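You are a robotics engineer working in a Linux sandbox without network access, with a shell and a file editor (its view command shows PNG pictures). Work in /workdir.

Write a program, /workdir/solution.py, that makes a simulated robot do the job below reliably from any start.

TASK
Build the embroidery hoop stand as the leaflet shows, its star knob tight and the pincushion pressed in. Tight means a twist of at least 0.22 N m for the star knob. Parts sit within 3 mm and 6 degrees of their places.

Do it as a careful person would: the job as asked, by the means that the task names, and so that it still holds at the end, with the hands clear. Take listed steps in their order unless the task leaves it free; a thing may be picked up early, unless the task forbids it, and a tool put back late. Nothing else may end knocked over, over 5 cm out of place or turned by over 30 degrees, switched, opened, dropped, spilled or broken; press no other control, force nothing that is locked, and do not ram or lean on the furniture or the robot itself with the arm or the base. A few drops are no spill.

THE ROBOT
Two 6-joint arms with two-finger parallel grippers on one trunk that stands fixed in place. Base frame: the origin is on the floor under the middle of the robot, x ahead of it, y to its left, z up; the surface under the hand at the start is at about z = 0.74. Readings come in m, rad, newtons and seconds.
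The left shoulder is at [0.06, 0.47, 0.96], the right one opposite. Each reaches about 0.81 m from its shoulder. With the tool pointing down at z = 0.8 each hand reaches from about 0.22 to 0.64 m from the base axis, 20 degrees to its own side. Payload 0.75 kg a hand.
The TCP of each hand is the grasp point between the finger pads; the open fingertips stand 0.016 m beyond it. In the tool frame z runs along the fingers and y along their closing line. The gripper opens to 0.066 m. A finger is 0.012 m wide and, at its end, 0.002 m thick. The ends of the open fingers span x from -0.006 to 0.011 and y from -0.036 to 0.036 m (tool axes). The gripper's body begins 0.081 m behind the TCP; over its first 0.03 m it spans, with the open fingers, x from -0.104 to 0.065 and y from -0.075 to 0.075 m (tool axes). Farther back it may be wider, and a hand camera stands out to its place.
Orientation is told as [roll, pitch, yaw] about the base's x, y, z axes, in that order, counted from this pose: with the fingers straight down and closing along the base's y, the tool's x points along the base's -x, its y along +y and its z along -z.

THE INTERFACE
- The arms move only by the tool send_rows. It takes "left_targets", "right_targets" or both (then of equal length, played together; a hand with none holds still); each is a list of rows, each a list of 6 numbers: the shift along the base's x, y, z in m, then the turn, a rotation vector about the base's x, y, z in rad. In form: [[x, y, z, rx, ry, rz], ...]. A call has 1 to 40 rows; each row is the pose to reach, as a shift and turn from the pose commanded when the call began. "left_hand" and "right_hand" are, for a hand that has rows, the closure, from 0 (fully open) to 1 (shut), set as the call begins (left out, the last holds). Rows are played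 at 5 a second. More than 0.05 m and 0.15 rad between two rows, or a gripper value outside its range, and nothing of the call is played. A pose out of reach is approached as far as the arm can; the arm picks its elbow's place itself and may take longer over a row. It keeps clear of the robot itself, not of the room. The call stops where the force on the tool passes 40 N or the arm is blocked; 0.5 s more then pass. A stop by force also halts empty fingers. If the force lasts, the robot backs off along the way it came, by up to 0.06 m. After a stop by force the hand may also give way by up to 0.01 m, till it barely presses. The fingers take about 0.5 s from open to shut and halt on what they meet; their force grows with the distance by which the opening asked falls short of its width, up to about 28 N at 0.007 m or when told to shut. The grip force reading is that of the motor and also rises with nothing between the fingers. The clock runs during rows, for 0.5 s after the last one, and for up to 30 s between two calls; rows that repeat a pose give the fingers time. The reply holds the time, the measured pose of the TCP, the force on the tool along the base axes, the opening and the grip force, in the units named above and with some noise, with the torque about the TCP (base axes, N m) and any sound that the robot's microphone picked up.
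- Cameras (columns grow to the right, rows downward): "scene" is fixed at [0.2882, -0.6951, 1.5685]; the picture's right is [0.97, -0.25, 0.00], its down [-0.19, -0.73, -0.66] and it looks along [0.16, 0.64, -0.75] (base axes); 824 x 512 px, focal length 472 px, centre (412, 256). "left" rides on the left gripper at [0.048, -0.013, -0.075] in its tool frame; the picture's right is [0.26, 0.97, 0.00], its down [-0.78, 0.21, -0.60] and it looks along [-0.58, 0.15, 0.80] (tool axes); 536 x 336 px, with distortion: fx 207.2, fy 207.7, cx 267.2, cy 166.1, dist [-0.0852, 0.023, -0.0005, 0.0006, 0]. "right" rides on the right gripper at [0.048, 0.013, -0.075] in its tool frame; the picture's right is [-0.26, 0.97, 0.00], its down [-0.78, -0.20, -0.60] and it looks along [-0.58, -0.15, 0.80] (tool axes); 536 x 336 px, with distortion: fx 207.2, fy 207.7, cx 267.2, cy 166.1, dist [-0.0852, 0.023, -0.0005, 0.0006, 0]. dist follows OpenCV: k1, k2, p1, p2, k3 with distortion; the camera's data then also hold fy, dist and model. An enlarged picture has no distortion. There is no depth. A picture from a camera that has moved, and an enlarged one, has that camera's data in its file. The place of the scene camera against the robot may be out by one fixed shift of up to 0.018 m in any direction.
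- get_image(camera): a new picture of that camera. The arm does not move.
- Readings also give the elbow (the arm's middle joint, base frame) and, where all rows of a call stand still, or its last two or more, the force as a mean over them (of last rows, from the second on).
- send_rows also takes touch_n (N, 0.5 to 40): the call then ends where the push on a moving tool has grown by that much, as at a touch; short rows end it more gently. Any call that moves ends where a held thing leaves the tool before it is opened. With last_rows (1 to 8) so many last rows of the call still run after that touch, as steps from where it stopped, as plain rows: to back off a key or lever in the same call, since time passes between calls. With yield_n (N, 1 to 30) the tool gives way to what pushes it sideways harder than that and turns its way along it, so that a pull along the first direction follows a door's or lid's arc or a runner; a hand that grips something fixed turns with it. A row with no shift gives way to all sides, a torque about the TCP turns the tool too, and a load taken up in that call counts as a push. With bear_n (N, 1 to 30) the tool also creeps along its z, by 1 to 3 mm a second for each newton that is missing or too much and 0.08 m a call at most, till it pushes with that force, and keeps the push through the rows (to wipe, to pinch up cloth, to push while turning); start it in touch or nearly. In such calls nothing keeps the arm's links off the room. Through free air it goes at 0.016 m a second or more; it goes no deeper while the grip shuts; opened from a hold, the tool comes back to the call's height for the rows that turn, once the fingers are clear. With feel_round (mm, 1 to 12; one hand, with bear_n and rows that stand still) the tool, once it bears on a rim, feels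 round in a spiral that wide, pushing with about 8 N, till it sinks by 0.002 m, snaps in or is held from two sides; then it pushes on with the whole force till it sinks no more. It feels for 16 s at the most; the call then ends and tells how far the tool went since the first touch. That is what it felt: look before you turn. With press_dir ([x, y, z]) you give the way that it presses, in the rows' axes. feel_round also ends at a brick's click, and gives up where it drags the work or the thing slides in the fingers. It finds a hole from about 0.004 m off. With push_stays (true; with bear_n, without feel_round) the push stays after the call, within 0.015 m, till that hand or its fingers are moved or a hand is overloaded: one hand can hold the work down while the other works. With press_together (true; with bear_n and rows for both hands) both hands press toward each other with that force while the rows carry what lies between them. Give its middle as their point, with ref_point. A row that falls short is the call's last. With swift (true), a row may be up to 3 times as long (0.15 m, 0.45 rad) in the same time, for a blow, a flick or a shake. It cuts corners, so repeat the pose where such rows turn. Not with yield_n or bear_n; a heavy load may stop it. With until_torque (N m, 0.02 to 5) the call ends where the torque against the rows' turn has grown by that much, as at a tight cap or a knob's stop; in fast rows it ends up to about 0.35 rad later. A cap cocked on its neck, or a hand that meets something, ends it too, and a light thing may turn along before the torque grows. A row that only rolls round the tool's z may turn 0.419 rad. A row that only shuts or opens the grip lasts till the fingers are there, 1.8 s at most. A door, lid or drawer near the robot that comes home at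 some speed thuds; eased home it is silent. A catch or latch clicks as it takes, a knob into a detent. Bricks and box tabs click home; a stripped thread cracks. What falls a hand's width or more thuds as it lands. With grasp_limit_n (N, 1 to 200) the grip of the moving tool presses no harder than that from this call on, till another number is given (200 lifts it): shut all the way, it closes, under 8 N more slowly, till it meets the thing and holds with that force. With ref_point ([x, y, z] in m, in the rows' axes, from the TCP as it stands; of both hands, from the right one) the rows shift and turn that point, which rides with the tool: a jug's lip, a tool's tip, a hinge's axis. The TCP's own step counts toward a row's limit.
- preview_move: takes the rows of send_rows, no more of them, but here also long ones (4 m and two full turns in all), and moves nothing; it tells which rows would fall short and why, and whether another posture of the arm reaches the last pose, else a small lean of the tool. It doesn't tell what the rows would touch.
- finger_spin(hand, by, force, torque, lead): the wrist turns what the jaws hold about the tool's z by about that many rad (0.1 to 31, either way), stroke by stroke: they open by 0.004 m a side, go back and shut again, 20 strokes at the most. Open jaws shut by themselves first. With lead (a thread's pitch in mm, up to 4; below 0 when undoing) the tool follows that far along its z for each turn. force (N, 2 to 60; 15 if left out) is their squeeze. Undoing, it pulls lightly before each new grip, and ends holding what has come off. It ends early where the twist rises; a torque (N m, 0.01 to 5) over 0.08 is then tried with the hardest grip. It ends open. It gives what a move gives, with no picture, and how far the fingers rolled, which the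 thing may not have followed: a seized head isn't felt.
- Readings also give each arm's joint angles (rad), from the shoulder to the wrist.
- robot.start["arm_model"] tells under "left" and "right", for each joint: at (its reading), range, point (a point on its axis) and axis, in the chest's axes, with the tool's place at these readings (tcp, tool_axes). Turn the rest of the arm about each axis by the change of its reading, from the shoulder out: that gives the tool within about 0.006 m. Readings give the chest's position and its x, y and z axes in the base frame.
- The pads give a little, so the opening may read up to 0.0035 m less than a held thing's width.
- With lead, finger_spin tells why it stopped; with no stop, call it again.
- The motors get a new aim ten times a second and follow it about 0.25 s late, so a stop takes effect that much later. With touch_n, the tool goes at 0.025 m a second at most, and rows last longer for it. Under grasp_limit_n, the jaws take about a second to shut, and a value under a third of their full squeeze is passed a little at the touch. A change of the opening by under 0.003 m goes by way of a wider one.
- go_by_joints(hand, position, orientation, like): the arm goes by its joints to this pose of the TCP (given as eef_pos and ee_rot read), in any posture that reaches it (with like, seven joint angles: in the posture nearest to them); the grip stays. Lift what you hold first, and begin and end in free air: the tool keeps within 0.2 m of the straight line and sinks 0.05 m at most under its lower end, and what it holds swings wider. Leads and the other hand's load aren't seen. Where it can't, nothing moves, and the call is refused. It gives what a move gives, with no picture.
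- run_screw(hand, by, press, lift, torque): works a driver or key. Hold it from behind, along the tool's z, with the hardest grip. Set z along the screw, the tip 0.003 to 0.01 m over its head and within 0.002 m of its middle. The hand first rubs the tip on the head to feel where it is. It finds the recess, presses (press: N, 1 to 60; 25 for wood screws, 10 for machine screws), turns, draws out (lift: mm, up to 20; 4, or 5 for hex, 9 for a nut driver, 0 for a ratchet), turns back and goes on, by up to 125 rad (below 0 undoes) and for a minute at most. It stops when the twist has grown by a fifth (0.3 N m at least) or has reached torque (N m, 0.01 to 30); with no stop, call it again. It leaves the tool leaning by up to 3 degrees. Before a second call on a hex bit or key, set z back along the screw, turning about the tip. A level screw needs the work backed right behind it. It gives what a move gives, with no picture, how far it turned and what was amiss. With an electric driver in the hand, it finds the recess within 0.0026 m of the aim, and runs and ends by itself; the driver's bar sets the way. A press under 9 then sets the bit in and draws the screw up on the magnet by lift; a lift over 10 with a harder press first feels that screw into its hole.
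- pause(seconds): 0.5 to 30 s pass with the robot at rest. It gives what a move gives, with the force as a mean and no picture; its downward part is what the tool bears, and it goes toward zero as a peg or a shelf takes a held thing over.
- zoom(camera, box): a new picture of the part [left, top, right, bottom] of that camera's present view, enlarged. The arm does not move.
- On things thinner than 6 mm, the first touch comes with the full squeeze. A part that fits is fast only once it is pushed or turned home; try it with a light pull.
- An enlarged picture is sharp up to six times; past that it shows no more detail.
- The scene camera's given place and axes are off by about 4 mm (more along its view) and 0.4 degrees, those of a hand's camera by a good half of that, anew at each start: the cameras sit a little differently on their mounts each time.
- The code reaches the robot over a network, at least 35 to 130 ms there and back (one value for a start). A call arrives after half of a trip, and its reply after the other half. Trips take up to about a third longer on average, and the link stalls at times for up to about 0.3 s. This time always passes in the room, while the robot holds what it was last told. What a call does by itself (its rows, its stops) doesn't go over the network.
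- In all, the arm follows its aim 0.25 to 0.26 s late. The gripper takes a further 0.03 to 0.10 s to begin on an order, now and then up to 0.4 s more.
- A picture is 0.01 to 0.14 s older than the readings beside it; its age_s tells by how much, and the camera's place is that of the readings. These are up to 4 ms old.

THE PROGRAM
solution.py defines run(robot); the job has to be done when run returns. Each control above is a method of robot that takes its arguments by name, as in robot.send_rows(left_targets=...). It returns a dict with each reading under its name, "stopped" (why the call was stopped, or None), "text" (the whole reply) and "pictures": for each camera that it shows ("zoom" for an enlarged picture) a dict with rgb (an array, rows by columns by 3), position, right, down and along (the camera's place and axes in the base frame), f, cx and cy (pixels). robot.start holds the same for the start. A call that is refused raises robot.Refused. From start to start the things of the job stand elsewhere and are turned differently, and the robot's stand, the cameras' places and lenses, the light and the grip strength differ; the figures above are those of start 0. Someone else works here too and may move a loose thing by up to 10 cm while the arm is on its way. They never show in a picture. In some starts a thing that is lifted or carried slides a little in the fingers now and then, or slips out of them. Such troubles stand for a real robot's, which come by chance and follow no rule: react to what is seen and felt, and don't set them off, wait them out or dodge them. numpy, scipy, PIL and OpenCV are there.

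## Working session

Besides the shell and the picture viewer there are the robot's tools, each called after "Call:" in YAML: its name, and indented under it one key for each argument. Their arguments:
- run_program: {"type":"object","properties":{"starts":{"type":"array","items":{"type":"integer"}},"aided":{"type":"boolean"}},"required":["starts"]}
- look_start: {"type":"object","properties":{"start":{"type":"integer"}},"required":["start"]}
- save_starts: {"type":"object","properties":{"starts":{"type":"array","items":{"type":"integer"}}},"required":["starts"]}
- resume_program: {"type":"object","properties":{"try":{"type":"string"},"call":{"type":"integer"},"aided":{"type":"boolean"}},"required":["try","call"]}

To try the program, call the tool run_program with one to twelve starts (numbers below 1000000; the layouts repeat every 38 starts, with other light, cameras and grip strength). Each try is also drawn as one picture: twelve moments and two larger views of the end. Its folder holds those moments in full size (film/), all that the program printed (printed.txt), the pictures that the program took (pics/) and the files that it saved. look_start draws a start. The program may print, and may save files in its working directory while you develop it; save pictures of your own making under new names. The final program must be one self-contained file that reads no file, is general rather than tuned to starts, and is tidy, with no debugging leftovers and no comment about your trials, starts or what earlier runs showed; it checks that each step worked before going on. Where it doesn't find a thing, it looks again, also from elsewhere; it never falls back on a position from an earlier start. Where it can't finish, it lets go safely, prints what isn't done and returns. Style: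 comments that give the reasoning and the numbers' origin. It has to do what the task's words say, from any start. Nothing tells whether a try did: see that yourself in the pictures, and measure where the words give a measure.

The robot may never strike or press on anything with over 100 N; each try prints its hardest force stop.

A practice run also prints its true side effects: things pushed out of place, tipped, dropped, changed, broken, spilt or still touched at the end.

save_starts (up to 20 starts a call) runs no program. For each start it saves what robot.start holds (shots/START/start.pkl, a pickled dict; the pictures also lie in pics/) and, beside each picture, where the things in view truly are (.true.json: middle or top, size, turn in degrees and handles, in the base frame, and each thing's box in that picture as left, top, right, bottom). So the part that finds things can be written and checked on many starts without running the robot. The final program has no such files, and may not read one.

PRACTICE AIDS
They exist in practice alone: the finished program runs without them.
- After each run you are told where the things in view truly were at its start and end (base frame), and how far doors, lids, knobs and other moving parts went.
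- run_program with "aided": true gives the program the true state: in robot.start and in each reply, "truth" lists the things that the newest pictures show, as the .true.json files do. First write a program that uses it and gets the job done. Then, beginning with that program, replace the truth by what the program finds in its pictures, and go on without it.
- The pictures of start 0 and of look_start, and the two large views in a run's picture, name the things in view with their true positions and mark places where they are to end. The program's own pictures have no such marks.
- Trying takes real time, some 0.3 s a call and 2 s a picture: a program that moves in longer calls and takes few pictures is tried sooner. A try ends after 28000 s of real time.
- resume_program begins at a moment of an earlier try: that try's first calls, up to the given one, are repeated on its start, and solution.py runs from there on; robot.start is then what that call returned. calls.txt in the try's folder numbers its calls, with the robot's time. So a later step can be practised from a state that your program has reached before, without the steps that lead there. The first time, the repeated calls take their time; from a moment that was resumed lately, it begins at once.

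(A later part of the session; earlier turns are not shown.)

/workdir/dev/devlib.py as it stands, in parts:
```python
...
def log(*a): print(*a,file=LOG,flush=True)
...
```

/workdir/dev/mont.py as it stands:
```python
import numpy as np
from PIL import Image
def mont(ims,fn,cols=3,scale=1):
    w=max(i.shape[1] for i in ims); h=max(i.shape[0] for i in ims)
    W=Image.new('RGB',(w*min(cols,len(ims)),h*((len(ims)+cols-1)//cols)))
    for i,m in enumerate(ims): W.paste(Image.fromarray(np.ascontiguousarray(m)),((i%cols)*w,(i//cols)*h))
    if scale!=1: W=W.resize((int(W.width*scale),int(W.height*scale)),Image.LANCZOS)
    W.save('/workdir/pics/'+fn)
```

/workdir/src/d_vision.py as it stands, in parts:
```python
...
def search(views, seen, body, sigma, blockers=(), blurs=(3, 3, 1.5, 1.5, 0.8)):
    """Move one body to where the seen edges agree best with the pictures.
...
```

Call:
run_program:
  starts: [18,4,10,19]
  aided: true

```text
start 18: the program ran to its end; ended at 236 s after 128 calls; force stops 0; side effects: none; picture: runs/016_start18/film.png
truly, at the start (base frame, m): hoop stand base middle [0.484, -0.008, 0.785], turned 3.0 degrees; round column middle [0.316, -0.084, 0.758], turned -60.0 degrees; dark cross arm middle [0.402, 0.231, 0.763], turned -90.0 degrees; pale cross arm middle [0.339, 0.23, 0.763], turned -90.0 degrees; thick washer middle [0.35, -0.205, 0.759], turned -171.0 degrees; rose cotton spool middle [0.343, -0.307, 0.776], turned -36.0 degrees; lugged inner hoop middle [0.562, 0.217, 0.764], turned 91.0 degrees; dark outer hoop middle [0.539, -0.269, 0.763], turned -140.0 degrees; hoop leg middle [0.42, -0.175, 0.791], turned -90.0 degrees; hoop leg middle [0.42, -0.235, 0.791], turned -90.0 degrees; hoop leg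 middle [0.42, -0.295, 0.791], turned -90.0 degrees; hoop leg middle [0.42, -0.355, 0.791], turned -90.0 degrees; star knob middle [0.318, 0.001, 0.751], turned 41.0 degrees; pincushion middle [0.535, -0.265, 0.768], turned -90.0 degrees; hoop parts board middle [0.467, 0.231, 0.748], turned -90.0 degrees; leg parts board middle [0.48, -0.265, 0.755], turned -90.0 degrees
truly, at the end (base frame, m): hoop stand base middle [0.465, 0.02, 0.785], turned 3.0 degrees; round column middle [0.316, -0.084, 0.758], turned -60.0 degrees; dark cross arm middle [0.402, 0.231, 0.763], turned -90.0 degrees; pale cross arm middle [0.339, 0.23, 0.763], turned -90.0 degrees; thick washer middle [0.35, -0.205, 0.759], turned -171.0 degrees; rose cotton spool middle [0.625, 0.068, 0.753], turned -112.0 degrees; lugged inner hoop middle [0.562, 0.217, 0.764], turned 91.0 degrees; dark outer hoop middle [0.539, -0.269, 0.763], turned -140.0 degrees; hoop leg middle [0.42, -0.175, 0.791], turned -90.0 degrees; hoop leg middle [0.42, -0.235, 0.791], turned -90.0 degrees; hoop leg middle [0.42, -0.295, 0.791], turned -90.0 degrees; hoop leg middle [0.42, -0.355, 0.791], turned -90.0 degrees; star knob middle [0.318, 0.001, 0.751], turned 41.0 degrees; pincushion middle [0.535, -0.265, 0.768], turned -90.0 degrees; hoop parts board middle [0.467, 0.231, 0.748], turned -90.0 degrees; leg parts board middle [0.48, -0.265, 0.755], turned -90.0 degrees

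start 4: the program ran to its end; ended at 460 s after 264 calls; force stops 0; side effects: none; picture: runs/016_start4/film.png
truly, at the start (base frame, m): hoop stand base middle [0.519, -0.062, 0.785], turned 174.0 degrees; round column middle [0.413, -0.52, 0.758], turned -10.0 degrees; dark cross arm middle [0.424, 0.203, 0.763], turned -88.0 degrees; pale cross arm middle [0.347, 0.133, 0.763], turned -114.0 degrees; thick washer middle [0.57, -0.195, 0.743], turned 179.0 degrees; rose cotton spool middle [0.334, -0.212, 0.76], turned 136.0 degrees; lugged inner hoop middle [0.556, 0.291, 0.764], turned 178.0 degrees; dark outer hoop middle [0.554, -0.349, 0.763], turned -140.0 degrees; hoop leg middle [0.435, -0.255, 0.791], turned -90.0 degrees; hoop leg middle [0.435, -0.315, 0.791], turned -90.0 degrees; hoop leg middle [0.435, -0.375, 0.791], turned -90.0 degrees; hoop leg middle [0.435, -0.435, 0.791], turned -90.0 degrees; star knob middle [0.378, -0.275, 0.767], turned -130.0 degrees; pincushion middle [0.55, -0.345, 0.768], turned -90.0 degrees; hoop parts board middle [0.489, 0.205, 0.748], turned -88.0 degrees; leg parts board middle [0.495, -0.345, 0.755], turned -90.0 degrees
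truly, at the end (base frame, m): hoop stand base middle [0.439, -0.051, 0.785], turned -175.0 degrees; round column middle [0.473, -0.047, 0.782], turned -18.0 degrees; dark cross arm middle [0.473, -0.048, 0.807], turned 5.0 degrees; pale cross arm middle [0.474, -0.048, 0.807], turned -85.0 degrees; thick washer middle [0.474, -0.047, 0.817], turned 113.0 degrees; rose cotton spool middle [0.361, -0.1, 0.784], turned -55.0 degrees; lugged inner hoop middle [0.556, 0.291, 0.764], turned 178.0 degrees; dark outer hoop middle [0.553, -0.349, 0.763], turned -140.0 degrees; hoop leg middle [0.435, -0.255, 0.791], turned -90.0 degrees; hoop leg middle [0.435, -0.315, 0.791], turned -90.0 degrees; hoop leg middle [0.435, -0.375, 0.791], turned -90.0 degrees; hoop leg middle [0.435, -0.435, 0.791], turned -90.0 degrees; star knob middle [0.378, -0.275, 0.767], turned -130.0 degrees; pincushion middle [0.354, -0.02, 0.776], turned -51.0 degrees; hoop parts board middle [0.489, 0.205, 0.748], turned -88.0 degrees; leg parts board middle [0.495, -0.345, 0.755], turned -90.0 degrees

start 10: the program ran to its end; ended at 750 s after 412 calls; force stops 0; side effects: hs arm top is still touched; picture: runs/016_start10/film.png
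truly, at the start (base frame, m): hoop stand base middle [0.538, 0.009, 0.785], turned 7.0 degrees; round column middle [0.338, -0.098, 0.758], turned -146.0 degrees; dark cross arm middle [0.434, 0.303, 0.763], turned -96.0 degrees; pale cross arm middle [0.458, 0.155, 0.747], turned -9.0 degrees; thick washer middle [0.325, 0.112, 0.743], turned 157.0 degrees; rose cotton spool middle [0.309, -0.214, 0.76], turned 32.0 degrees; lugged inner hoop middle [0.56, 0.29, 0.764], turned -96.0 degrees; dark outer hoop middle [0.559, -0.26, 0.763], turned -143.0 degrees; hoop leg middle [0.444, -0.161, 0.791], turned -92.0 degrees; hoop leg middle [0.442, -0.221, 0.791], turned -92.0 degrees; hoop leg middle [0.439, -0.281, 0.791], turned -92.0 degrees; hoop leg middle [0.437, -0.34, 0.791], turned -92.0 degrees; star knob middle [0.335, -0.374, 0.758], turned 74.0 degrees; pincushion middle [0.348, 0.032, 0.761], turned 152.0 degrees; leg parts board middle [0.5, -0.253, 0.755], turned -92.0 degrees; hoop parts board middle [0.498, 0.297, 0.748], turned -96.0 degrees
truly, at the end (base frame, m): hoop stand base middle [0.466, 0.014, 0.785], turned -6.0 degrees; round column middle [0.431, 0.017, 0.782], turned 44.0 degrees; dark cross arm middle [0.431, 0.017, 0.807], turned -6.0 degrees; pale cross arm middle [0.432, 0.015, 0.818], turned 86.0 degrees; thick washer middle [0.325, 0.112, 0.743], turned 157.0 degrees; rose cotton spool middle [0.551, 0.047, 0.784], turned 112.0 degrees; lugged inner hoop middle [0.56, 0.29, 0.764], turned -96.0 degrees; dark outer hoop middle [0.559, -0.26, 0.763], turned -143.0 degrees; hoop leg middle [0.444, -0.161, 0.791], turned -92.0 degrees; hoop leg middle [0.442, -0.221, 0.791], turned -92.0 degrees; hoop leg middle [0.439, -0.281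, 0.791], turned -92.0 degrees; hoop leg middle [0.437, -0.34, 0.791], turned -92.0 degrees; star knob middle [0.335, -0.374, 0.758], turned 74.0 degrees; pincushion middle [0.556, -0.029, 0.785], turned -161.0 degrees; leg parts board middle [0.5, -0.253, 0.755], turned -92.0 degrees; hoop parts board middle [0.498, 0.297, 0.748], turned -96.0 degrees

start 19: the program ran to its end; ended at 226 s after 114 calls; force stops 0; side effects: hs spool is still touched; picture: runs/016_start19/film.png
truly, at the start (base frame, m): hoop stand base middle [0.507, 0.017, 0.785], turned -8.0 degrees; round column middle [0.32, -0.111, 0.758], turned 10.0 degrees; dark cross arm middle [0.425, 0.324, 0.763], turned -95.0 degrees; pale cross arm middle [0.346, 0.296, 0.763], turned -91.0 degrees; thick washer middle [0.396, -0.389, 0.743], turned 68.0 degrees; rose cotton spool middle [0.38, -0.138, 0.776], turned 81.0 degrees; lugged inner hoop middle [0.57, 0.231, 0.764], turned 93.0 degrees; dark outer hoop middle [0.573, -0.239, 0.763], turned 21.0 degrees; hoop leg middle [0.437, -0.129, 0.791], turned -90.0 degrees; hoop leg middle [0.438, -0.189, 0.791], turned -90.0 degrees; hoop leg middle [0.438, -0.249, 0.791], turned -90.0 degrees; hoop leg middle [0.438, -0.309, 0.791], turned -90.0 degrees; star knob middle [0.454, -0.425, 0.751], turned 114.0 degrees; pincushion middle [0.312, -0.34, 0.761], turned -66.0 degrees; leg parts board middle [0.498, -0.219, 0.755], turned -90.0 degrees; hoop parts board middle [0.49, 0.318, 0.748], turned -95.0 degrees
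truly, at the end (base frame, m): hoop stand base middle [0.434, 0.004, 0.785], turned -6.0 degrees; round column middle [0.32, -0.111, 0.758], turned 10.0 degrees; dark cross arm middle [0.425, 0.324, 0.763], turned -95.0 degrees; pale cross arm middle [0.346, 0.296, 0.763], turned -91.0 degrees; thick washer middle [0.396, -0.389, 0.743], turned 68.0 degrees; rose cotton spool middle [0.52, 0.037, 0.784], turned 177.0 degrees; lugged inner hoop middle [0.57, 0.231, 0.764], turned 93.0 degrees; dark outer hoop middle [0.573, -0.239, 0.763], turned 21.0 degrees; hoop leg middle [0.437, -0.129, 0.791], turned -90.0 degrees; hoop leg middle [0.438, -0.189, 0.791], turned -90.0 degrees; hoop leg middle [0.438, -0.249, 0.791], turned -90.0 degrees; hoop leg middle [0.438, -0.309, 0.791], turned -90.0 degrees; star knob middle [0.454, -0.425, 0.751], turned 114.0 degrees; pincushion middle [0.312, -0.34, 0.761], turned -66.0 degrees; hoop parts board middle [0.49, 0.318, 0.748], turned -95.0 degrees; leg parts board middle [0.498, -0.219, 0.755], turned -90.0 degrees
```

```bash
cd /workdir; cat > dev/l.sh <<'E'
# compact log: l.sh RUN_startS
sed -E 's/ +/ /g; s/\[ /[/g; s/ \]/]/g; s/(\.[0-9])[0-9]+( |\]|$)/\1\2/g; s/np.float64//g; s/array//g; s/ from \[[^]]*\] to \[[^]]*\]//' /workdir/runs/$1/log.txt
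E
sh dev/l.sh 016_start4 | cut -c1-200 | sed -E 's/ F \[[^]]*\]//; s/ drift \[[^]]*\] \[[^]]*\]$//'
```

```text
18:30:21
 guess board 0.2 0.7 294 paint 0.6 [481.9 -355.5 750.1] tilt 1
 guess board 0.2 0.7 332 paint 0.5 [475.9 193.3 747.8] tilt 0
 guess board 0.1 0.5 188 paint 0.5 [433.2 -371.8 735.9] tilt 1
 guess board 0.1 0.4 241 paint 0.5 [510.6 160.5 731.8] tilt 1
 guess board 0.2 0.7 332 paint 0.5 [475.9 193.3 747.8] tilt 0
 guess board 0.1 0.4 242 paint 0.5 [510.6 160.5 731.8] tilt 1
 guess board 0.1 0.5 286 paint 0.4 [511.4 207.5 717.2] tilt 2
 guess board 0.1 0.5 208 paint 0.5 [432.3 190.2 742.7] tilt 1
 guess board 0.1 0.3 120 paint 0.5 [404.1 164.2 746.4] tilt 0
 guess base 0.1 0.7 532 paint 0.5 [505.4 -74.5 787.4] tilt 0
 guess base 0.0 0.2 111 paint 0.5 [462.0 -104.4 785.1] tilt 0
 guess base 0.0 0.7 532 paint 0.5 [505.4 -74.5 787.4] tilt 0
 guess base 0.0 0.7 532 paint 0.5 [505.4 -74.5 787.4] tilt 0
mount [-1.5 1.4 0.2 0.0 -0.0 -0.1] [0.8 273.9]
 orient left 0.8 76 [-10.5 -12.4 2.6 1.2 0.4 -0.7] [18.9 21.3 21.7 2.5 3.9 2.9]
 orient left 0.6 102 [-6.3 -11.0 -22.8 4.6 -0.4 -0.2] [7.8 5.0 3.9 1.4 1.3 0.4]
 orient left 0.6 95 [6.3 -0.8 8.0 -1.3 1.5 0.3] [4.6 6.1 4.5 0.7 0.7 0.7]
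 orient left 0.7 53 [0.8 -3.7 -2.3 0.4 0.7 0.2] [4.7 6.8 5.9 0.9 0.7 0.6]
 orient left 0.7 101 [-8.0 -0.2 -6.3 1. -1. 0.6] [2.2 3.0 2.7 0.6 0.6 0.4]
 orient left 0.6 110 [-2.1 -0.8 6.2 -1.3 -1.9 0.0] [1.6 1.8 1.8 0.5 0.4 0.3]
 orient left 0.6 110 [-9.9 -0.3 -0.5 0.0 -2.7 -0.4] [2.4 2.9 2.0 0.6 0.5 0.3]
 orient left 0.6 105 [-4.3 -5.1 -2.9 0.0 -0.7 0.0] [2.0 1.6 1.7 0.4 0.4 0.3]
 orient left 0.6 94 [3.1 1.4 6.8 -1.2 0.4 0.0] [1.5 1.8 1.7 0.4 0.4 0.4]
 orient left 0.6 120 [-1.1 -0.0 3.1 -0.4 -0.7 0.2] [1.5 1.7 1.4 0.4 0.4 0.3]
mount [3.7 -1.7 -2.6 -0.0 -0.0 0.0] [0.8 276.1]
 orient right 0.7 106 [-14.0 -8.7 -3.2 -0.9 -1.9 -1.7] [18.9 21.3 21.7 2.5 3.9 2.9]
 orient right 0.8 170 [-4.9 -0.1 0.4 1.0 -0.3 0.] [7.7 5.1 3.8 1.4 1.3 0.4]
 orient right 0.6 102 [-0.6 1.1 -1.2 -0.1 -0.2 -0.1] [4.5 6.0 4.7 0.7 0.6 0.7]
 orient right 0.6 106 [-0.4 3.1 -0.5 -0.3 -0.2 -0.0] [1.7 2.1 1.9 0.5 0.4 0.4]
 orient right 0.7 136 [-0.2 0.2 1.6 0.1 -0.3 -0.0] [2.3 2.9 2.7 0.7 0.7 0.4]
 orient right 0.6 163 [-2.2 -1.3 0.9 -0.0 -0.1 0.1] [1.6 1.8 1.4 0.4 0.4 0.3]
 orient right 0.7 157 [0.8 -2.4 0.5 0.0 0.1 0.2] [1.9 2.6 1.7 0.5 0.4 0.3]
 orient right 0.6 120 [1.2 1.5 -0.4 -0.0 0.1 0.0] [1.6 1.4 1.5 0.4 0.4 0.3]
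 orient right 0.6 106 [-0.1 2.8 -1.3 -0.4 -0.0 -0.0] [1.3 1.5 1.4 0.3 0.3 0.3]
 orient right 0.6 164 [-1.8 -1.7 1.3 -0.1 -0.0 0.1] [1.5 1.7 1.3 0.4 0.4 0.3]
 guess outer hoop 0.2 0.8 667 paint 0.5 [540.6 -360.3 762.6] tilt 0
 guess outer hoop 0.2 0.8 669 paint 0.5 [540.6 -360.3 762.6] tilt 0
 guess outer hoop 0.2 0.8 668 paint 0.5 [540.6 -360.3 762.6] tilt 0
 guess outer hoop 0.0 0.8 667 paint 0.5 [540.6 -360.3 762.6] tilt 0
 guess inner hoop 0.2 0.7 1374 paint 0.5 [544.0 280.1 764.3] tilt 1
 guess inner hoop 0.0 0.7 1374 paint 0.5 [544.0 280.1 764.3] tilt 1
 guess inner hoop 0.0 0.7 1373 paint 0.5 [544.0 280.1 764.3] tilt 1
 guess inner hoop 0.0 0.7 1374 paint 0.5 [544.0 280.1 764.3] tilt 1
 guess pincushion 0.2 0.4 117 paint 0.5 [537.0 -356.1 770.4] tilt 123
 guess pincushion 0.2 0.4 117 paint 0.5 [537.0 -355.9 770.5] tilt 123
 guess pincushion 0.1 0.6 98 paint 0.7 [537.0 -358.1 769.9] tilt 47
 guess pincushion 0.0 0.7 125 paint 0.7 [536.9 -355.2 768.3] tilt 1
 guess pincushion 0.0 0.7 127 paint 0.8 [537.0 -355.7 767.8] tilt 1
 guess spool 0.1 0.7 171 paint 0.4 [321.0 -221.3 761.5] tilt 1
 guess spool 0.0 0.7 170 paint 0.3 [321.0 -221.4 761.5] tilt 1
 guess spool 0.0 0.7 169 paint 0.3 [321.0 -221.4 761.5] tilt 1
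 guess dark arm 0.1 0.6 330 paint 0.4 [411.4 192.2 762.4] tilt 0
 guess dark arm 0.0 0.7 406 paint 0.4 [411.6 192.4 762.8] tilt 3
 guess dark arm 0.0 0.3 237 paint 0.3 [412.6 167.2 763.0] tilt 1
 guess dark arm 0.0 0.7 435 paint 0.4 [411.6 192.2 762.4] tilt 1
 guess knob 0.2 0.6 126 paint 0.7 [365.1 -285.4 772.8] tilt 175
 guess knob 0.2 0.6 126 paint 0.6 [365.6 -284.9 772.8] tilt 175
 guess knob 0.1 0.7 123 paint 0.6 [364.8 -285.5 765.9] tilt 0
 guess knob 0.0 0.5 126 paint 0.7 [365.1 -285.4 772.7] tilt 174
 guess knob 0.0 0.5 126 paint 0.7 [365.1 -285.4 772.8] tilt 175
 guess knob 0.0 0.7 123 paint 0.6 [364.9 -284.8 765.9] tilt 0
 guess knob 0.0 0.7 123 paint 0.6 [364.8 -285.5 765.9] tilt 0
 guess column 0.0 0.7 150 paint 0.3 [399.8 -530.3 757.8] tilt 0
 guess column 0.0 0.4 87 paint 0.2 [721.9 -50.4 766.2] tilt 70
 guess column 0.0 0.3 79 paint 0.2 [718.2 -46.2 769.8] tilt 63
 guess column 0.0 0.7 150 paint 0.3 [399.8 -530.3 757.8] tilt 0
 guess leg 0.0 0.3 82 paint 0.5 [358.4 155.6 767.3] tilt 85
 guess leg 0.0 0.3 84 paint 0.5 [342.0 163.1 766.9] tilt 85
 guess leg 0.0 0.6 108 paint 0.4 [421.8 -384.7 791.1] tilt 0
 guess leg 0.0 0.1 23 paint 0.0 [368.7 151.8 802.3] tilt 5
 guess leg 0.0 0.7 124 paint 0.4 [421.8 -264.9 791.8] tilt 0
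 guess leg 0.0 0.7 105 paint 0.5 [422. -324.8 791.2] tilt 0
 guess leg 0.0 0.6 105 paint 0.4 [421.8 -384.7 790.9] tilt 0
 guess leg 0.0 0.6 77 paint 0.4 [421.7 -444.8 790.4] tilt 1
 guess leg 0.0 0.2 37 paint 0.1 [537.5 229.0 792.5] tilt 3
 guess leg 0.0 0.3 82 paint 0.5 [358.4 155.7 767.4] tilt 85
 guess leg 0.0 0.4 87 paint 0.4 [341.7 162.3 767.1] tilt 92
 guess leg 0.0 0.6 106 paint 0.4 [421.8 -384.7 791.0] tilt 0
 guess leg 0.0 0.2 37 paint 0.4 [336.9 156.3 803.2] tilt 3
 guess leg 0.0 0.7 101 paint 0.4 [422. -324.8 791.2] tilt 0
 guess leg 0.0 0.6 105 paint 0.4 [421.9 -384.7 790.9] tilt 0
 guess leg 0.0 0.6 76 paint 0.4 [421.7 -444.8 790.4] tilt 1
 guess leg 0.0 0.2 37 paint 0.1 [537.5 229.0 792.5] tilt 3
 guess leg 0.0 0.3 80 paint 0.5 [357.8 156.1 767.6] tilt 85
 guess leg 0.0 0.7 104 paint 0.4 [421.9 -384.7 791.1] tilt 0
 guess leg 0.0 0.3 76 paint 0.1 [327.9 166.0 768.9] tilt 85
 guess leg 0.0 0.1 23 paint 0.0 [368.1 150.3 802.2] tilt 5
 guess leg 0.0 0.7 103 paint 0.4 [421.9 -384.7 791.0] tilt 0
 guess leg 0.0 0.6 75 paint 0.4 [421.7 -444.8 790.4] tilt 1
 guess leg 0.0 0.2 37 paint 0.1 [537.5 229.0 792.5] tilt 3
 guess leg 0.0 0.3 82 paint 0.5 [358.4 155.6 767.3] tilt 85
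 guess leg 0.0 0.3 83 paint 0.5 [358.0 154.9 767.8] tilt 95
 guess leg 0.0 0.3 76 paint 0.1 [328.1 166.6 768.9] tilt 85
 guess leg 0.0 0.1 24 paint 0.0 [368.6 151.6 802.1] tilt 5
 guess leg 0.0 0.7 72 paint 0.4 [421.8 -444.9 790.4] tilt 0
 guess leg 0.0 0.2 37 paint 0.1 [537.5 229.0 792.5] tilt 3
 guess pale arm 0.1 0.7 330 paint 0.5 [333.7 122.6 763.1] tilt 2
 guess pale arm 0.1 0.7 330 paint 0.5 [333.7 122.6 763.1] tilt 2
 guess pale arm 0.1 0.7 329 paint 0.5 [333.9 122.5 763.2] tilt 4
 guess pale arm 0.0 0.7 329 paint 0.5 [333.7 122.6 763.1] tilt 1
 guess washer 0.2 0.8 88 paint 0.5 [557.3 -206.7 741.8] tilt 1
 guess washer 0.0 0.7 88 paint 0.5 [557.3 -206.7 741.8] tilt 0
 guess washer 0.0 0.8 88 paint 0.5 [557.3 -206.7 741.9] tilt 0
brink [282. 0.] views 22 missing [] t 58.2 18:32:51
STOCK 
slide [-0.0 0.0 0. 0. 0. 0.2] cost 5.1 reach [0.6 0.5] []
== drag 1.5 right tilt 30
v1 glance base [0.8 136.2] drift [-0.1 0.6 1.1 0.1 0.2 0.0] moved [0.3 -1.1 -0.0 -0.0 -0.0 -0.4]
 at grip [1.2 -5.4 -3.7 -0.3 0.2 0.0] open 34 room 20.0
 at grip [0.6 -4.2 -3.8 -0.4 0.4 -0.2] open 34 room 20.0
 at grip [-0.0 -2.9 -3.7 -0.5 0.3 -0.1] open 34 room 20.0
TROUBLE the fingers do not get round the base
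 orient left 0.7 346 [1.4 -0.9 7. -0.3 -0.1 0.1] [1.7 1.4 1.8 0.4 0.4 0.4]
 orient right 0.6 84 [-0.3 -1.4 -2.2 0.2 -0.1 -0.2] [1.5 1.5 1.4 0.4 0.3 0.4]
 orient right 0.7 259 [0.4 -0.1 0.1 -0.0 0.1 -0.0] [1.4 1.3 1.3 0.3 0.4 0.3]
 orient right 0.7 281 [-0.6 -0.2 0.9 0.0 0.0 0.1] [1.3 1.3 1.3 0.3 0.3 0.3]
 guess base 0.1 0.7 620 paint 0.5 [505.8 -73.2 786.7] tilt 0
 guess base 0.0 0.7 620 paint 0.5 [505.8 -73.2 786.7] tilt 0
 guess base 0.0 0.3 249 paint 0.4 [462.0 -109.0 787.0] tilt 0
 guess base 0.0 0.3 249 paint 0.4 [547.7 -77.6 786.4] tilt 0
 look_for base [0.5 -0.0 0.7] 0.1 5 (([505.84, -73.27, 786.7]), (0.8218065259889739), (0.14333134072851428))
v2slide [-0.0 0.0 0. 0. 0. 0.2] cost 5.1 reach [0.6 0.5] []
== drag 1.5 right tilt 30
v3 glance base [0.8 138.4] drift [-0.2 0.4 0.5 0.0 0.1 0.0] moved [0.4 -0.8 -0.0 0. -0.0 -0.2]
 at grip [0.8 -1.3 -3.8 -0.0 0.4 0.1] open 34 room 20.0
 at grip [-0.5 -1.8 -4.1 -0.6 0.4 -0.0] open 34 room 20.0
 at grip [1.1 -0.1 -0.8 -0.0 -0.0 0.0] open 34 room 20.0
 gripped 11.6 of 12.0 [1.2 -0.2 -0.9 -0.1 -0.0 0.1] t 155.3
 dragged [7.5 -5.7 -0.1 0.1 -0.2 -1.1] [10.7, 9.5, -7.4]
v4 glance base [0.8 92.7] drift [-0.4 0.1 0.7 -0.0 0.1 0.0] moved [0.1 0.3 -0.0 0.0 0.0 -0.2]
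== carry spool cost 0.0 right tilt 0 gates 18:35:23
v5 glance spool [0.7 112.2] drift [-0.9 0.0 -1.7 -0.4 -0.3 -0.] moved [1.2 -0.0 0.0 0.1 0.0 -1.3]
 at grip [0.6 0.4 0.0 -0.1 -0.1 0.1] open 48 room 17.5
 gripped 24.8 of 25.5 [0.6 0.5 -0.8 0.1 -0.3 0.3] t 171.1
 spot 1.7 [-0.2 0.0 0.1]
v6 watch WIDE off [-0.5 -4.9 77.4 -0.2 0.5 0.] sup [0.6 0.7 0.7 0.7]
 lower 35.0 [1.8 1.8 35.8 0.3 -0.5 -0.] w 24.8 t 189.3
v7 watch off [1.0 1.2 35.9 0.0 -0.6 -0.] sup [0.6 0.7 0.7 0.8]
 lower 32.0 [1.4 -0.1 32.5 0.1 -0.0 -0.] w 24.8 t 191.2
 lower 25.0 [2.6 0.0 30.9 0.1 -0.2 -0.] w 24.8 t 193.0
v8 watch off [2.2 0.0 30.8 0.1 -0.3 -0.] sup [0.6 0.7 0.7 0.8]
 lower 32.0 [0.3 2.5 31.4 -0.0 -0.2 -0.] w 24.8 t 194.9
 lower 25.0 [-0.9 -0.4 24.1 -0.1 -0.1 -0.] w 24.8 t 196.7
 lower -2.0 [-0.5 -0.0 0.9 0.2 -0.1 -0.] w 24.8 t 198.7
v9 watch off [-0.7 -0.7 0.6 -0.8 -0.6 -0.] sup [0.6 0.6 0.7 0.7]
== carry pincushion cost 0.4 right tilt 0 gates 18:36:42
v10 glance pincushion [0.7 67.3] drift [-0.2 0.0 -2.3 0.1 -0.1 -0.] moved [0.4 -0.0 0.1 -0.0 0.0 0.8]
 at grip [-0.4 1.9 0.2 -0.0 0.0 0.3] open 62 room 5.6
 gripped 38.6 of 39.5 [-1.0 1.6 -1.1 -0.2 0.2 0.2] t 212.4
 spot 2.1 [-0.2 -0.0 0.1]
v11 watch WIDE off [-0.3 0.5 93.0 0.4 -2.5 -0.] sup [0.6 0.7 0.6 0.8]
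 lower 17.4 [1.2 -1.7 17.0 -0.0 -0.0 -0.] w 38.6 t 221.2
v12 watch off [-0.1 -0.5 16.4 -0.5 1.0 0.] sup [0.6 0.6 0.6 0.8]
 lower 14.4 [1.0 -1.1 12.5 0.0 0.0 -0.] w 38.6 t 223.1
 lower 7.4 [0.5 -0.8 8.3 -0.0 -0.0 0.] w 38.6 t 224.9
 lower -2.0 [0.6 0.4 2.9 0.0 -0.1 -0.] w 38.6 t 226.7
v13 watch off [0.0 -0.2 3.5 -0.6 -0.0 0.] sup [0.6 0.6 0.6 0.7]
 lower -10.0 [1.4 1.9 3.2 0.3 -0.3 -0.] w 38.6 t 228.8
right joints allow a turn about the tool's z of: [4.189, -1.7]
v14 watch off [0.4 0.7 3.3 -1.1 -0.8 -0.] sup [0.6 0.6 0.4 0.4]
 lower -20.0 [1.8 2.1 2.6 0.5 -0.6 -0.] w 38.6 t 231.1
right joints allow a turn about the tool's z of: [4.363, -1.7]
v15 watch off [0.5 1.4 3.1 -1.1 -0.4 0.] sup [0.6 0.6 0.3 0.3]
 lower 0.0 [0.9 2.5 2.2 0.2 -0.0 0.] w 38.4 t 233.2
v16 watch off [0.5 1.8 2.6 -0.8 -1.7 -0.] sup [0.5 0.6 0.3 0.3]
== carry column cost 0.2 right tilt 10 gates 18:38:09
v17 glance column [0.7 91.4] drift [-0.9 -0.3 -0.9 0.7 0.4 0.0] moved [0.8 0.6 0.0 -0.1 -0.0 -0.6]
 at grip [-0.1 1. -0.4 -0.0 -0.0 0.3] open 66 room 15.5
 gripped 40.6 of 41.6 [-0.3 1.3 -0.7 0.0 0.0 0.3] t 248.6
 spot 1.3 [-0.3 -0.0 0.0]
v18 watch WIDE off [-7.6 -2.9 78.4 -0.4 0.2 0.] sup [0.7 0.7 0.6 0.7]
 lower 72.0 [1.7 -1.5 72.0 0.0 -0.0 0.] w 40.6 t 257.5
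v19 watch off [0.7 -1.4 72.9 0.5 -0.1 0.] sup [0.7 0.6 0.5 0.4]
 lower 69.0 [-0.2 -1.0 68.9 -0.0 0.0 -0.] w 40.6 t 259.4
 lower 62.0 [1.8 -1.9 60.7 -0.2 0.0 -0.] w 40.6 t 261.2
 lower 51.0 [1. -1.6 50.6 -0.1 -0.1 0.] w 40.6 t 263.0
 lower 44.0 [0.6 -0. 44.6 -0.0 0.0 -0.] w 40.6 t 264.8
 lower -2.0 [4.5 9.2 20.1 2.1 -1.3 -0.] w 38.9 t 267.4
v20 watch off [6.9 0.2 14.3 -1.7 -7.4 -0.] sup [0.2 0.2 0.5 0.6]
TROUBLE the column is not seen where it should be
 orient left 0.7 305 [0.6 -3.0 1.7 0.2 0.4 0.2] [1.3 1.2 1.3 0.3 0.3 0.3]
 orient right 0.6 206 [-2.1 -4.0 0.5 0.0 -0.3 -0.2] [1.3 1.3 1.3 0.3 0.3 0.3]
 orient right 0.7 351 [-2.8 -1.4 -0.6 -0.0 -0.1 0.1] [1.3 1.3 1.2 0.3 0.3 0.3]
 orient right 0.6 204 [-0.5 -0.8 -1.4 0.2 -0.1 0.3] [1.3 1.3 1.4 0.3 0.3 0.3]
 orient right 0.6 204 [-0.5 -0.8 -1.4 0.2 -0.1 0.3] [1.3 1.3 1.4 0.3 0.3 0.3]
 guess column 0.1 0.5 247 paint 0.3 [459.1 -61.3 782.5] tilt 1
 guess column 0.0 0.6 215 paint 0.3 [459.0 -61.4 782.3] tilt 1
 guess column 0.0 0.5 267 paint 0.3 [459.1 -61.4 782.6] tilt 1
 look_for column [0.4 -0.0 0.7] 0.0 5 (([459.07, -61.41, 782.3]), (0.6585591546900738), (0.6592262007109019))
v21== carry column cost 0.4 right tilt 10 gates 18:40:09
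v22 glance column [0.7 85.8] drift [-0.1 -0.5 0.3 0.0 -0.0 -0.] moved [0.3 1.1 -0.0 -0.0 0.0 -0.9]
 at grip [0.6 -2.6 -5.5 -0.1 0.4 0.1] open 66 room 15.5
 at grip [0.5 -1.0 -1.3 -0.4 0.4 -0.2] open 66 room 15.5
 at grip [0.9 -0.7 -0.4 -0.1 0.0 0.1] open 66 room 15.5
 gripped 39.3 of 41.6 [0.6 -1.1 -1.6 -0.3 0.0 -0.0] t 323.0
 spot 1.7 [-0.0 0.2 0.1]
v23 watch WIDE off [-2.3 -3.1 79.6 -0.7 0.8 0.] sup [0.7 0.7 0.6 0.7]
 lower 72.0 [2.0 1.4 74.5 0.3 -0.1 -0.] w 39.3 t 333.4
v24 watch off [1.4 2.1 74.6 0.2 -0.4 -0.] sup [0.7 0.6 0.7 0.6]
 lower 69.0 [-0.2 -0.6 69.6 0.0 -0.1 0.] w 39.3 t 335.4
 lower 62.0 [0.2 0.7 62.3 0.2 -0.1 0.] w 39.2 t 337.1
 lower 51.0 [1.4 1.7 52.5 0.2 -0.3 -0.] w 39.2 t 338.9
 lower 44.0 [0.8 1.8 47.7 0.2 -0.3 -0.] w 39.2 t 340.7
v25 watch off [0.1 1.7 47.8 -0.2 0.5 0.] sup [0.7 0.5 0.6 0.6]
 lower 51.0 [-1.7 1.3 51.4 -0.0 -0.1 -0.] w 39.1 t 342.6
 lower 44.0 [0.5 0.7 44.2 0.0 -0.0 0.] w 39.1 t 344.4
 lower -2.0 [0.3 -0.1 0.8 -0.0 -0.2 -0.] w 39.1 t 347.0
v26 watch off [-0.4 -0.2 0.6 -0.7 -0.0 -0.] sup [0.6 0.7 0.4 0.6]
== carry dark arm cost 4.4 left tilt 50 gates 18:41:37
v27 glance dark arm [0.8 111.9] drift [0.3 1.3 -1.0 -0.2 -0.0 0.] moved [-0.1 -1.5 0.0 0.0 0. 0.0]
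 at grip [1.2 0.8 0.4 -0.3 -0.0 -0.0] open 54 room 1.5
 gripped 30.6 of 32.0 [2.9 0.6 0.5 -0.3 -0.6 -0.1] t 357.3
 spot 1.5 [0.0 -0.1 0.0]
v28 watch WIDE off [-9.4 2.6 32.1 0.6 1.8 -1.0] sup [0.7 0.7 0.7 0.7]
 lower 36.0 [1.7 4.4 31.5 0.8 0.5 0.3] w 30.6 t 375.8
v29 watch off [2.3 4.9 32.0 0.7 0.5 0.4] sup [0.7 0.8 0.7 0.7]
 lower 33.0 [1.3 3.0 29.9 0.4 0.4 0.3] w 30.6 t 377.8
 lower 26.0 [1.0 2.2 24.8 0.0 0.2 0.3] w 30.6 t 379.5
 lower 15.0 [-1.1 -6.4 27.7 -0.4 -1.1 -0.7] w 30.6 t 381.3
 lower 8.0 [-0.4 2.3 6.8 0.3 0.1 0.2] w 30.6 t 383.4
 lower -2.0 [-1.4 -0.8 -1.7 -0.3 0.1 0.3] w 30.6 t 384.9
v30 watch off [0.1 -0.0 7.4 1.4 -14.9 0.0] sup [0.7 0.7 0.6 0.7]
== carry pale arm cost 1.4 left tilt 20 gates 18:42:59
v31 glance pale arm [0.8 114.1] drift [0.5 0.9 -1.2 -0.2 0.0 0.] moved [-0.6 -1.2 0.0 0.0 -0.0 0.0]
 at grip [0.9 0.5 0.6 -0.1 0.2 0.1] open 54 room 1.6
 gripped 30.8 of 32.0 [0.7 1.1 0.0 -0.0 0.1 0.0] t 399.4
 spot 1.6 [-0.0 -0.2 0.1]
v32 watch WIDE off [-2.4 -1.1 35.1 -0.1 -0.2 0.3] sup [0.7 0.8 0.7 0.7]
 lower 29.0 [2.4 1.1 27.1 0.0 0.3 0.4] w 30.9 t 409.7
v33 watch off [1.5 0.4 26.9 0.3 0.5 0.5] sup [0.7 0.8 0.7 0.7]
 lower 26.0 [0.4 1.9 23.6 0.1 0.1 0.3] w 30.8 t 411.7
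 lower 19.0 [0.6 1.2 18.4 0.0 0.0 0.] w 30.8 t 413.5
 lower 16.0 [1.7 0.3 17.6 -0.0 0.0 0.1] w 30.8 t 415.1
 lower 9.0 [2.0 1.0 9.6 -0.1 0.0 0.3] w 30.8 t 416.9
 lower 9.0 [-0.9 -4.5 14.9 -0.8 -0.2 -0.2] w 30.8 t 418.5
 lower 2.0 [1.3 2.5 3.3 -0.0 0.0 0.3] w 30.8 t 420.5
 lower -2.0 [2.4 1.8 -0.6 -0.1 -0.3 0.1] w 30.8 t 422.1
v34 watch off [-0.5 0.0 -7.3 -1.6 14.8 -0.9] sup [0.7 0.8 0.5 0.3]
== carry washer cost 1.4 right tilt 20 gates 18:44:20
v35 glance washer [0.7 68.6] drift [-0.2 0.0 0.2 0.2 -0.0 0.] moved [0.6 -0.0 -0.0 -0.0 0.0 -4.7]
 at grip [-2.1 0.0 0.2 0.2 0.4 -0.1] open 49 room 0.7
 at grip [0.0 -0.9 -0.1 0.0 0.0 0.0] open 49 room 0.7
 gripped 25.6 of 27.2 [0.5 -0.7 -0.1 0.2 0. 0.0] t 434.2
 spot 2.8 [0.0 0.2 0.1]
v36 watch WIDE off [-3.5 -0.2 27.9 -0.5 3.8 0.] sup [0.7 0.7 0.5 0.6]
 lower 22.2 [0.3 -1.8 22.0 0.1 0.2 -0.] w 25.7 t 450.9
v37 watch off [1.1 -1.7 21.8 1.1 -1.6 -0.] sup [0.7 0.7 0.3 0.5]
 lower 19.2 [0.1 -1.3 17.9 -0.0 0.1 0.] w 25.7 t 452.9
 lower 12.2 [-0.0 -0.7 11.8 -0.2 -0.1 0.] w 25.7 t 454.7
 lower -2.0 [0.6 -0.8 0.1 0.2 -0.4 -0.] w 25.7 t 456.5
v38 watch off [0.3 0.1 -0.0 0.9 -0.2 -0.] sup [0.7 0.7 0.4 0.5]
== carry knob cost inf left tilt 80 gates 18:45:31
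Traceback (most recent call last):
 File "solution.py", line 2098, in run
 c.take_stock(); c.build()
 ~~~~~~~^^
 File "solution.py", line 2043, in build
 self.fit(self.all(name)[0], seat, {"pincushion": self.press_home, "knob": self.tighten}.get(name))
 ~~~~~~~~^^^^^^^^^^^^^^^^^^^^^^^^^^^^^^^^^^^^^^^^^^^^^^^^^^^^^^^^^^^^^^^^^^^^^^^^^^^^^^^^^^^^^^^^^^
 File "solution.py", line 1953, in fit
 self.carry_out(part, move)
 ~~~~~~~~~~~~~~^^^^^^^^^^^^
 File "solution.py", line 1918, in carry_out
 raise Lost(f"no hand gets the {part.name} to its place")
<run_path>.Lost: no hand gets the knob to its place

END 459.3 pics 102 cpu 48 18:45:31
```

```bash
cd /workdir; cat > dev/l.py <<'E'
import sys,re
def f(m):
    v=float(m.group(0)); s=('%.1f'%v).replace('-0.0','0').rstrip('0').rstrip('.') if abs(v)>=.05 else '0'
    return s.replace('0.','.',1) if abs(v)<1 and s.lstrip('-').startswith('0.') else s
pat=sys.argv[2] if len(sys.argv)>2 else None
for l in open(f'/workdir/runs/{sys.argv[1]}/log.txt'):
    if (re.search(pat,l) if pat else not re.search(r'guess |orient |^mount|glance |joints allow|spot |^ +[~^]|^  File|^    (self|c\.|raise)',l)):
        l=re.sub(r' from \[.*?\] to \[.*?\]| drift \[[^]]*\] \[[^]]*\]$|np.float64|array|right joints allow.*|left joints allow.*','',l.rstrip())
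        if not pat: l=re.sub(r'((?:lower [-\d.]+|at grip|of [\d.]+) \[ *\S+ +\S+ +\S+)[^]]*\]',r'\1]',l); l=re.sub(r' t [\d.]+$','',l)
        print(re.sub(r'\[ ','[',re.sub(r' \]',']',re.sub(' +',' ',re.sub(r'-?\d+\.\d*(e[-+]\d+)?',f,l)))).replace(',','')[:260])
E
rm dev/l.sh; for s in 18 19; do python dev/l.py 016_start$s; done; python dev/l.py 016_start10 | grep -v 'lower\|watch'
```

```text
18:30:22
brink [282 0] views 22 missing [] t 60 18:32:52
STOCK
slide [0 0 0 0 0 0] cost 2.9 reach [.6 .6] []
== drag .5 left tilt 20
 at grip [3.1 1.3 -2.5] open 40 room 20
 at grip [1.9 .7 .6] open 40 room 20
 at grip [1 .3 .9] open 40 room 20
 gripped 17.8 of 18 [.2 .4 -.2]
 dragged [-.9 -2.2 .2 -.2 -.2 -.2] [12.3 -13.2 -6.6]
== carry spool cost 4 right tilt 50 gates 18:33:48
 at grip [1.3 3.8 -1.2] open 48 room 17.5
 at grip [1.8 2.6 -.2] open 48 room 17.5
 at grip [.7 0 -.3] open 48 room 17.5
 gripped 25.6 of 25.5 [1.1 .9 -.3]
v4 watch WIDE off [-4 -6.4 58.2 -3.6 4 0] sup [.3 .7 .5 .5]
 lower 35 [-2.8 2.2 33.8] F [.3 -1 4.1] w 25.6
v5 watch off [-3.6 1.8 32.5 -.4 -.6 0] sup [.3 .7 .7 0]
 lower 32 [-.8 1.4 31.8] F [1.2 1.8 3.9] w 25.6
 lower 25 [.3 1.8 29] F [-6.7 -10.8 5.3] w 25.6
v6 watch off [1.5 2.9 24.6 -1 .3 0] sup [.7 .5 .8 0]
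 lower -2 [10.3 4.8 21.4] F [-5.2 -8.4 11.3] w 25
v7 watch off [12 -.1 20.5 2.7 -4.2 0] sup [.1 .1 .8 .7]
TROUBLE the spool is not seen where it should be
 look_for spool [.6 .1 .8] .1 5 None
 look_for spool [.6 .1 .8] .2 5 (([615 87.4 752.8]) (.6) (90.1))
 look_for spool [.6 .1 .8] .1 5 (([615.2 87.9 752.3]) (.6) (89.8))
v10== carry spool cost inf left tilt 80 gates 18:37:40
Traceback (most recent call last):
<run_path>.Lost: no hand gets the spool to its place

END 235.9 pics 60 cpu 39 18:37:40
18:30:25
brink [300 5] views 22 missing [] t 61.1 18:33:01
STOCK knob .8 [1 -1 -3] tilt 2/0; column .6 [0 -1 0] tilt 0/0; leg .6 [0 -1 0] tilt 0/0
 look_for column [.3 -.1 .8] .1 5 (([323 -107.2 757.9]) (.8) (.5))
 look_for leg [.4 -.1 .8] .1 5 (([440.3  -126.1 790.4]) (.8) (.2))
v2slide [-.1 0 0 0 0 0] cost 6.4 reach [.6 .6] []
== drag .5 left tilt 20
 at grip [4 3.6 -4.2] open 34 room 20
 at grip [.5 2.1 -4.2] open 34 room 20
 at grip [1.3 .6 .2] open 34 room 20
 gripped 11.3 of 12 [1.5 .5 -.1]
 dragged [8.7 4.9 .8 0 -.4 .6] [11.8 -11.6 -5.2]
== carry spool cost 1.9 right tilt 40 gates 18:35:50
 at grip [-1 -1.1 -1.9] open 48 room 17.5
 at grip [1.2 4 2] open 48 room 17.5
 at grip [2 1.9 1.6] open 48 room 17.5
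 gripped 24.6 of 25.5 [2.6 3.2 1.5]
v6 watch WIDE off [.6 -5.9 68 .8 1.4 0] sup [.6 .6 .7 .7]
 lower 35 [-5.1 2.8 31.6] F [-1.1 -.8 3.7] w 24.6
v7 watch off [-5.1 1.7 31.4 -2 1.1 0] sup [.6 .6 .6 .6]
 lower 32 [-2.2 -.7 30.6] F [-5.4 -5.5 3.8] w 24.6
 lower 25 [3.5 -1.1 30.9] F [1.4 -.3 6.1] w 24.6
v8 watch off [3.8 -1.5 30.5 .2 -1.1 0] sup [.6 .6 .7 .6]
 lower 32 [.5 -.8 31.8] F [1.6 .1 3.9] w 24.6
 lower 25 [2.8 -2 30.4] F [-7.5 -8.4 7.3] w 24.6
v9 watch off [3.2 -1.9 30.4 .4 -.5 0] sup [.6 .6 .7 .6]
 lower 32 [.7 -1.5 30.2] F [-5.4 -6.8 2.7] w 24.6
 lower 25 [3.3 -.2 30.6] F [-.8 -2.3 6.3] w 24.6
v10 watch off [3.4 -.4 30.4 .5 -.3 0] sup [.6 .6 .7 .6]
TROUBLE the right arm stopped: stopped in row 2 (right hand): it sank and bears again or is held from two sides; the commanded pose is now the measured one
l last):
<run_path>.Lost: the right arm stopped: stopped in row 2 (right hand): it sank and bears again or is held from two sides; the commanded pose is now the measured one

END 225.8 pics 53 cpu 38 18:37:47
18:30:25
brink [292 0] views 25 missing [] t 63.8 18:33:02
STOCK knob .5 [-1 6 -7] tilt 12/51; column .4 [-69 -271 3] tilt 105/0
 look_for knob [.3 -.3 .8] .1 5 (([328.3 -358.8 762.4]) (.5) (126.8))
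 look_for knob [.3 -.3 .8] .2 5 (([328.1  -359.1 761.3]) (.6) (126.9))
 look_for knob [.3 -.4 .8] .1 5 (([327.9 -359.2 761.9]) (.5) (127.2))
 look_for knob [.4 -.4 .8] .2 5 (([327.5  -359.2 761.3]) (.6) (128.2))
 look_for knob [.3 -.4 .8] .1 5 (([333.1 -356.3 758.2]) (.7) (49.2))
 look_for column [.3 -.3 .8] .1 5 None
 look_for column [.3 -.3 .8] .2 5 None
 look_for column [.4 -.4 .8] .2 5 None
 look_for column [.4 -.1 .8] .2 5 (([334.5 -81 758.1]) (.8) (.6))
 look_for column [.3 -.1 .8] .1 5 (([334.5 -81 758]) (.8) (.2))
v10slide [-.1 0 0 0 0 -.2] cost 11.4 reach [.6 .6] ['pincushion']
== carry pincushion cost 4 right tilt 50 gates 18:41:49
 at grip [2 2.4 .3] open 62 room 15.6
 at grip [2.2 -.2 .4] open 62 room 15.6
 at grip [.8 .2 .1] open 62 room 15.6
 gripped 38.8 of 39.5 [.7 1.4 .2]
== drag 1 left tilt 30
 at grip [3 3.5 -1.8] open 40 room 20
 at grip [-1.4 -.4 -.2] open 40 room 20
 gripped 17.7 of 18 [-.9 0 -.2]
 dragged [10.8 5.4 .6 -.5 -.3 1.4] [9.8 -5.8 -6.7]
== carry spool cost 3.5 right tilt 40 gates 18:46:32
 at grip [1.3 3.1 -.4] open 48 room 17.5
 at grip [1 2.3 .3] open 48 room 17.5
 at grip [-.6 1.1 -.2] open 48 room 17.5
 gripped 25.6 of 25.5 [.2 2.5 -.3]
TROUBLE the spool is not seen where it should be
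 look_for spool [.6 .1 .8] .1 5 (([547.6 66 784.2]) (.7) (.9))
v33== carry spool cost 1.1 left tilt 30 gates 18:48:53
 at grip [2 4.9 -2.5] open 48 room 17.4
 at grip [1.5 2.1 -1.1] open 48 room 17.4
 at grip [1.1 .7 -1.2] open 48 room 17.4
 gripped 25.4 of 25.5 [1.1 1.1 -2.1]
== carry column cost .5 right tilt 20 gates 18:49:57
 at grip [.4 -3.2 .2] open 66 room 15.5
 at grip [.3 -3.1 -.8] open 66 room 15.5
 at grip [-.7 -2.1 -1.7] open 66 room 15.5
 gripped 39.9 of 41.6 [-.6 -2.1 -2]
== carry dark arm cost .5 left tilt 10 gates 18:51:14
 at grip [-.2 1.1 -1.1] open 54 room 1.5
 gripped 30.8 of 32 [-.6 1.2 -1.4]
== carry pale arm cost 3.2 left tilt 0 gates 18:52:43
 at grip [-1.4 -1.4 -.2] open 42 room -1.2
 gripped 30.7 of 32 [-1.2 -1.2 -.4]
TROUBLE the left arm stopped: stopped in row 2 (left hand): it sank and bears again or is held from two sides; the commanded pose is now the measured one
all last):
<run_path>.Lost: the left arm stopped: stopped in row 2 (left hand): it sank and bears again or is held from two sides; the commanded pose is now the measured one

END 749.9 pics 198 cpu 68 18:54:34
```

```bash
cd /workdir; cat > dev/v.py <<'E'
import sys,numpy as np
from PIL import Image
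from mont import mont
ims=[]
for a in sys.argv[1:]:
    if '_' in a: run=a
    else: ims.append(np.array(Image.open(f'/workdir/runs/{run}/v{int(a):03d}.jpg')))
mont(ims,'a.png',1 if ims[0].shape[1]>600 else 2)
E
python dev/v.py 016_start4 12 16 29 37
```

```text
(no output)
```

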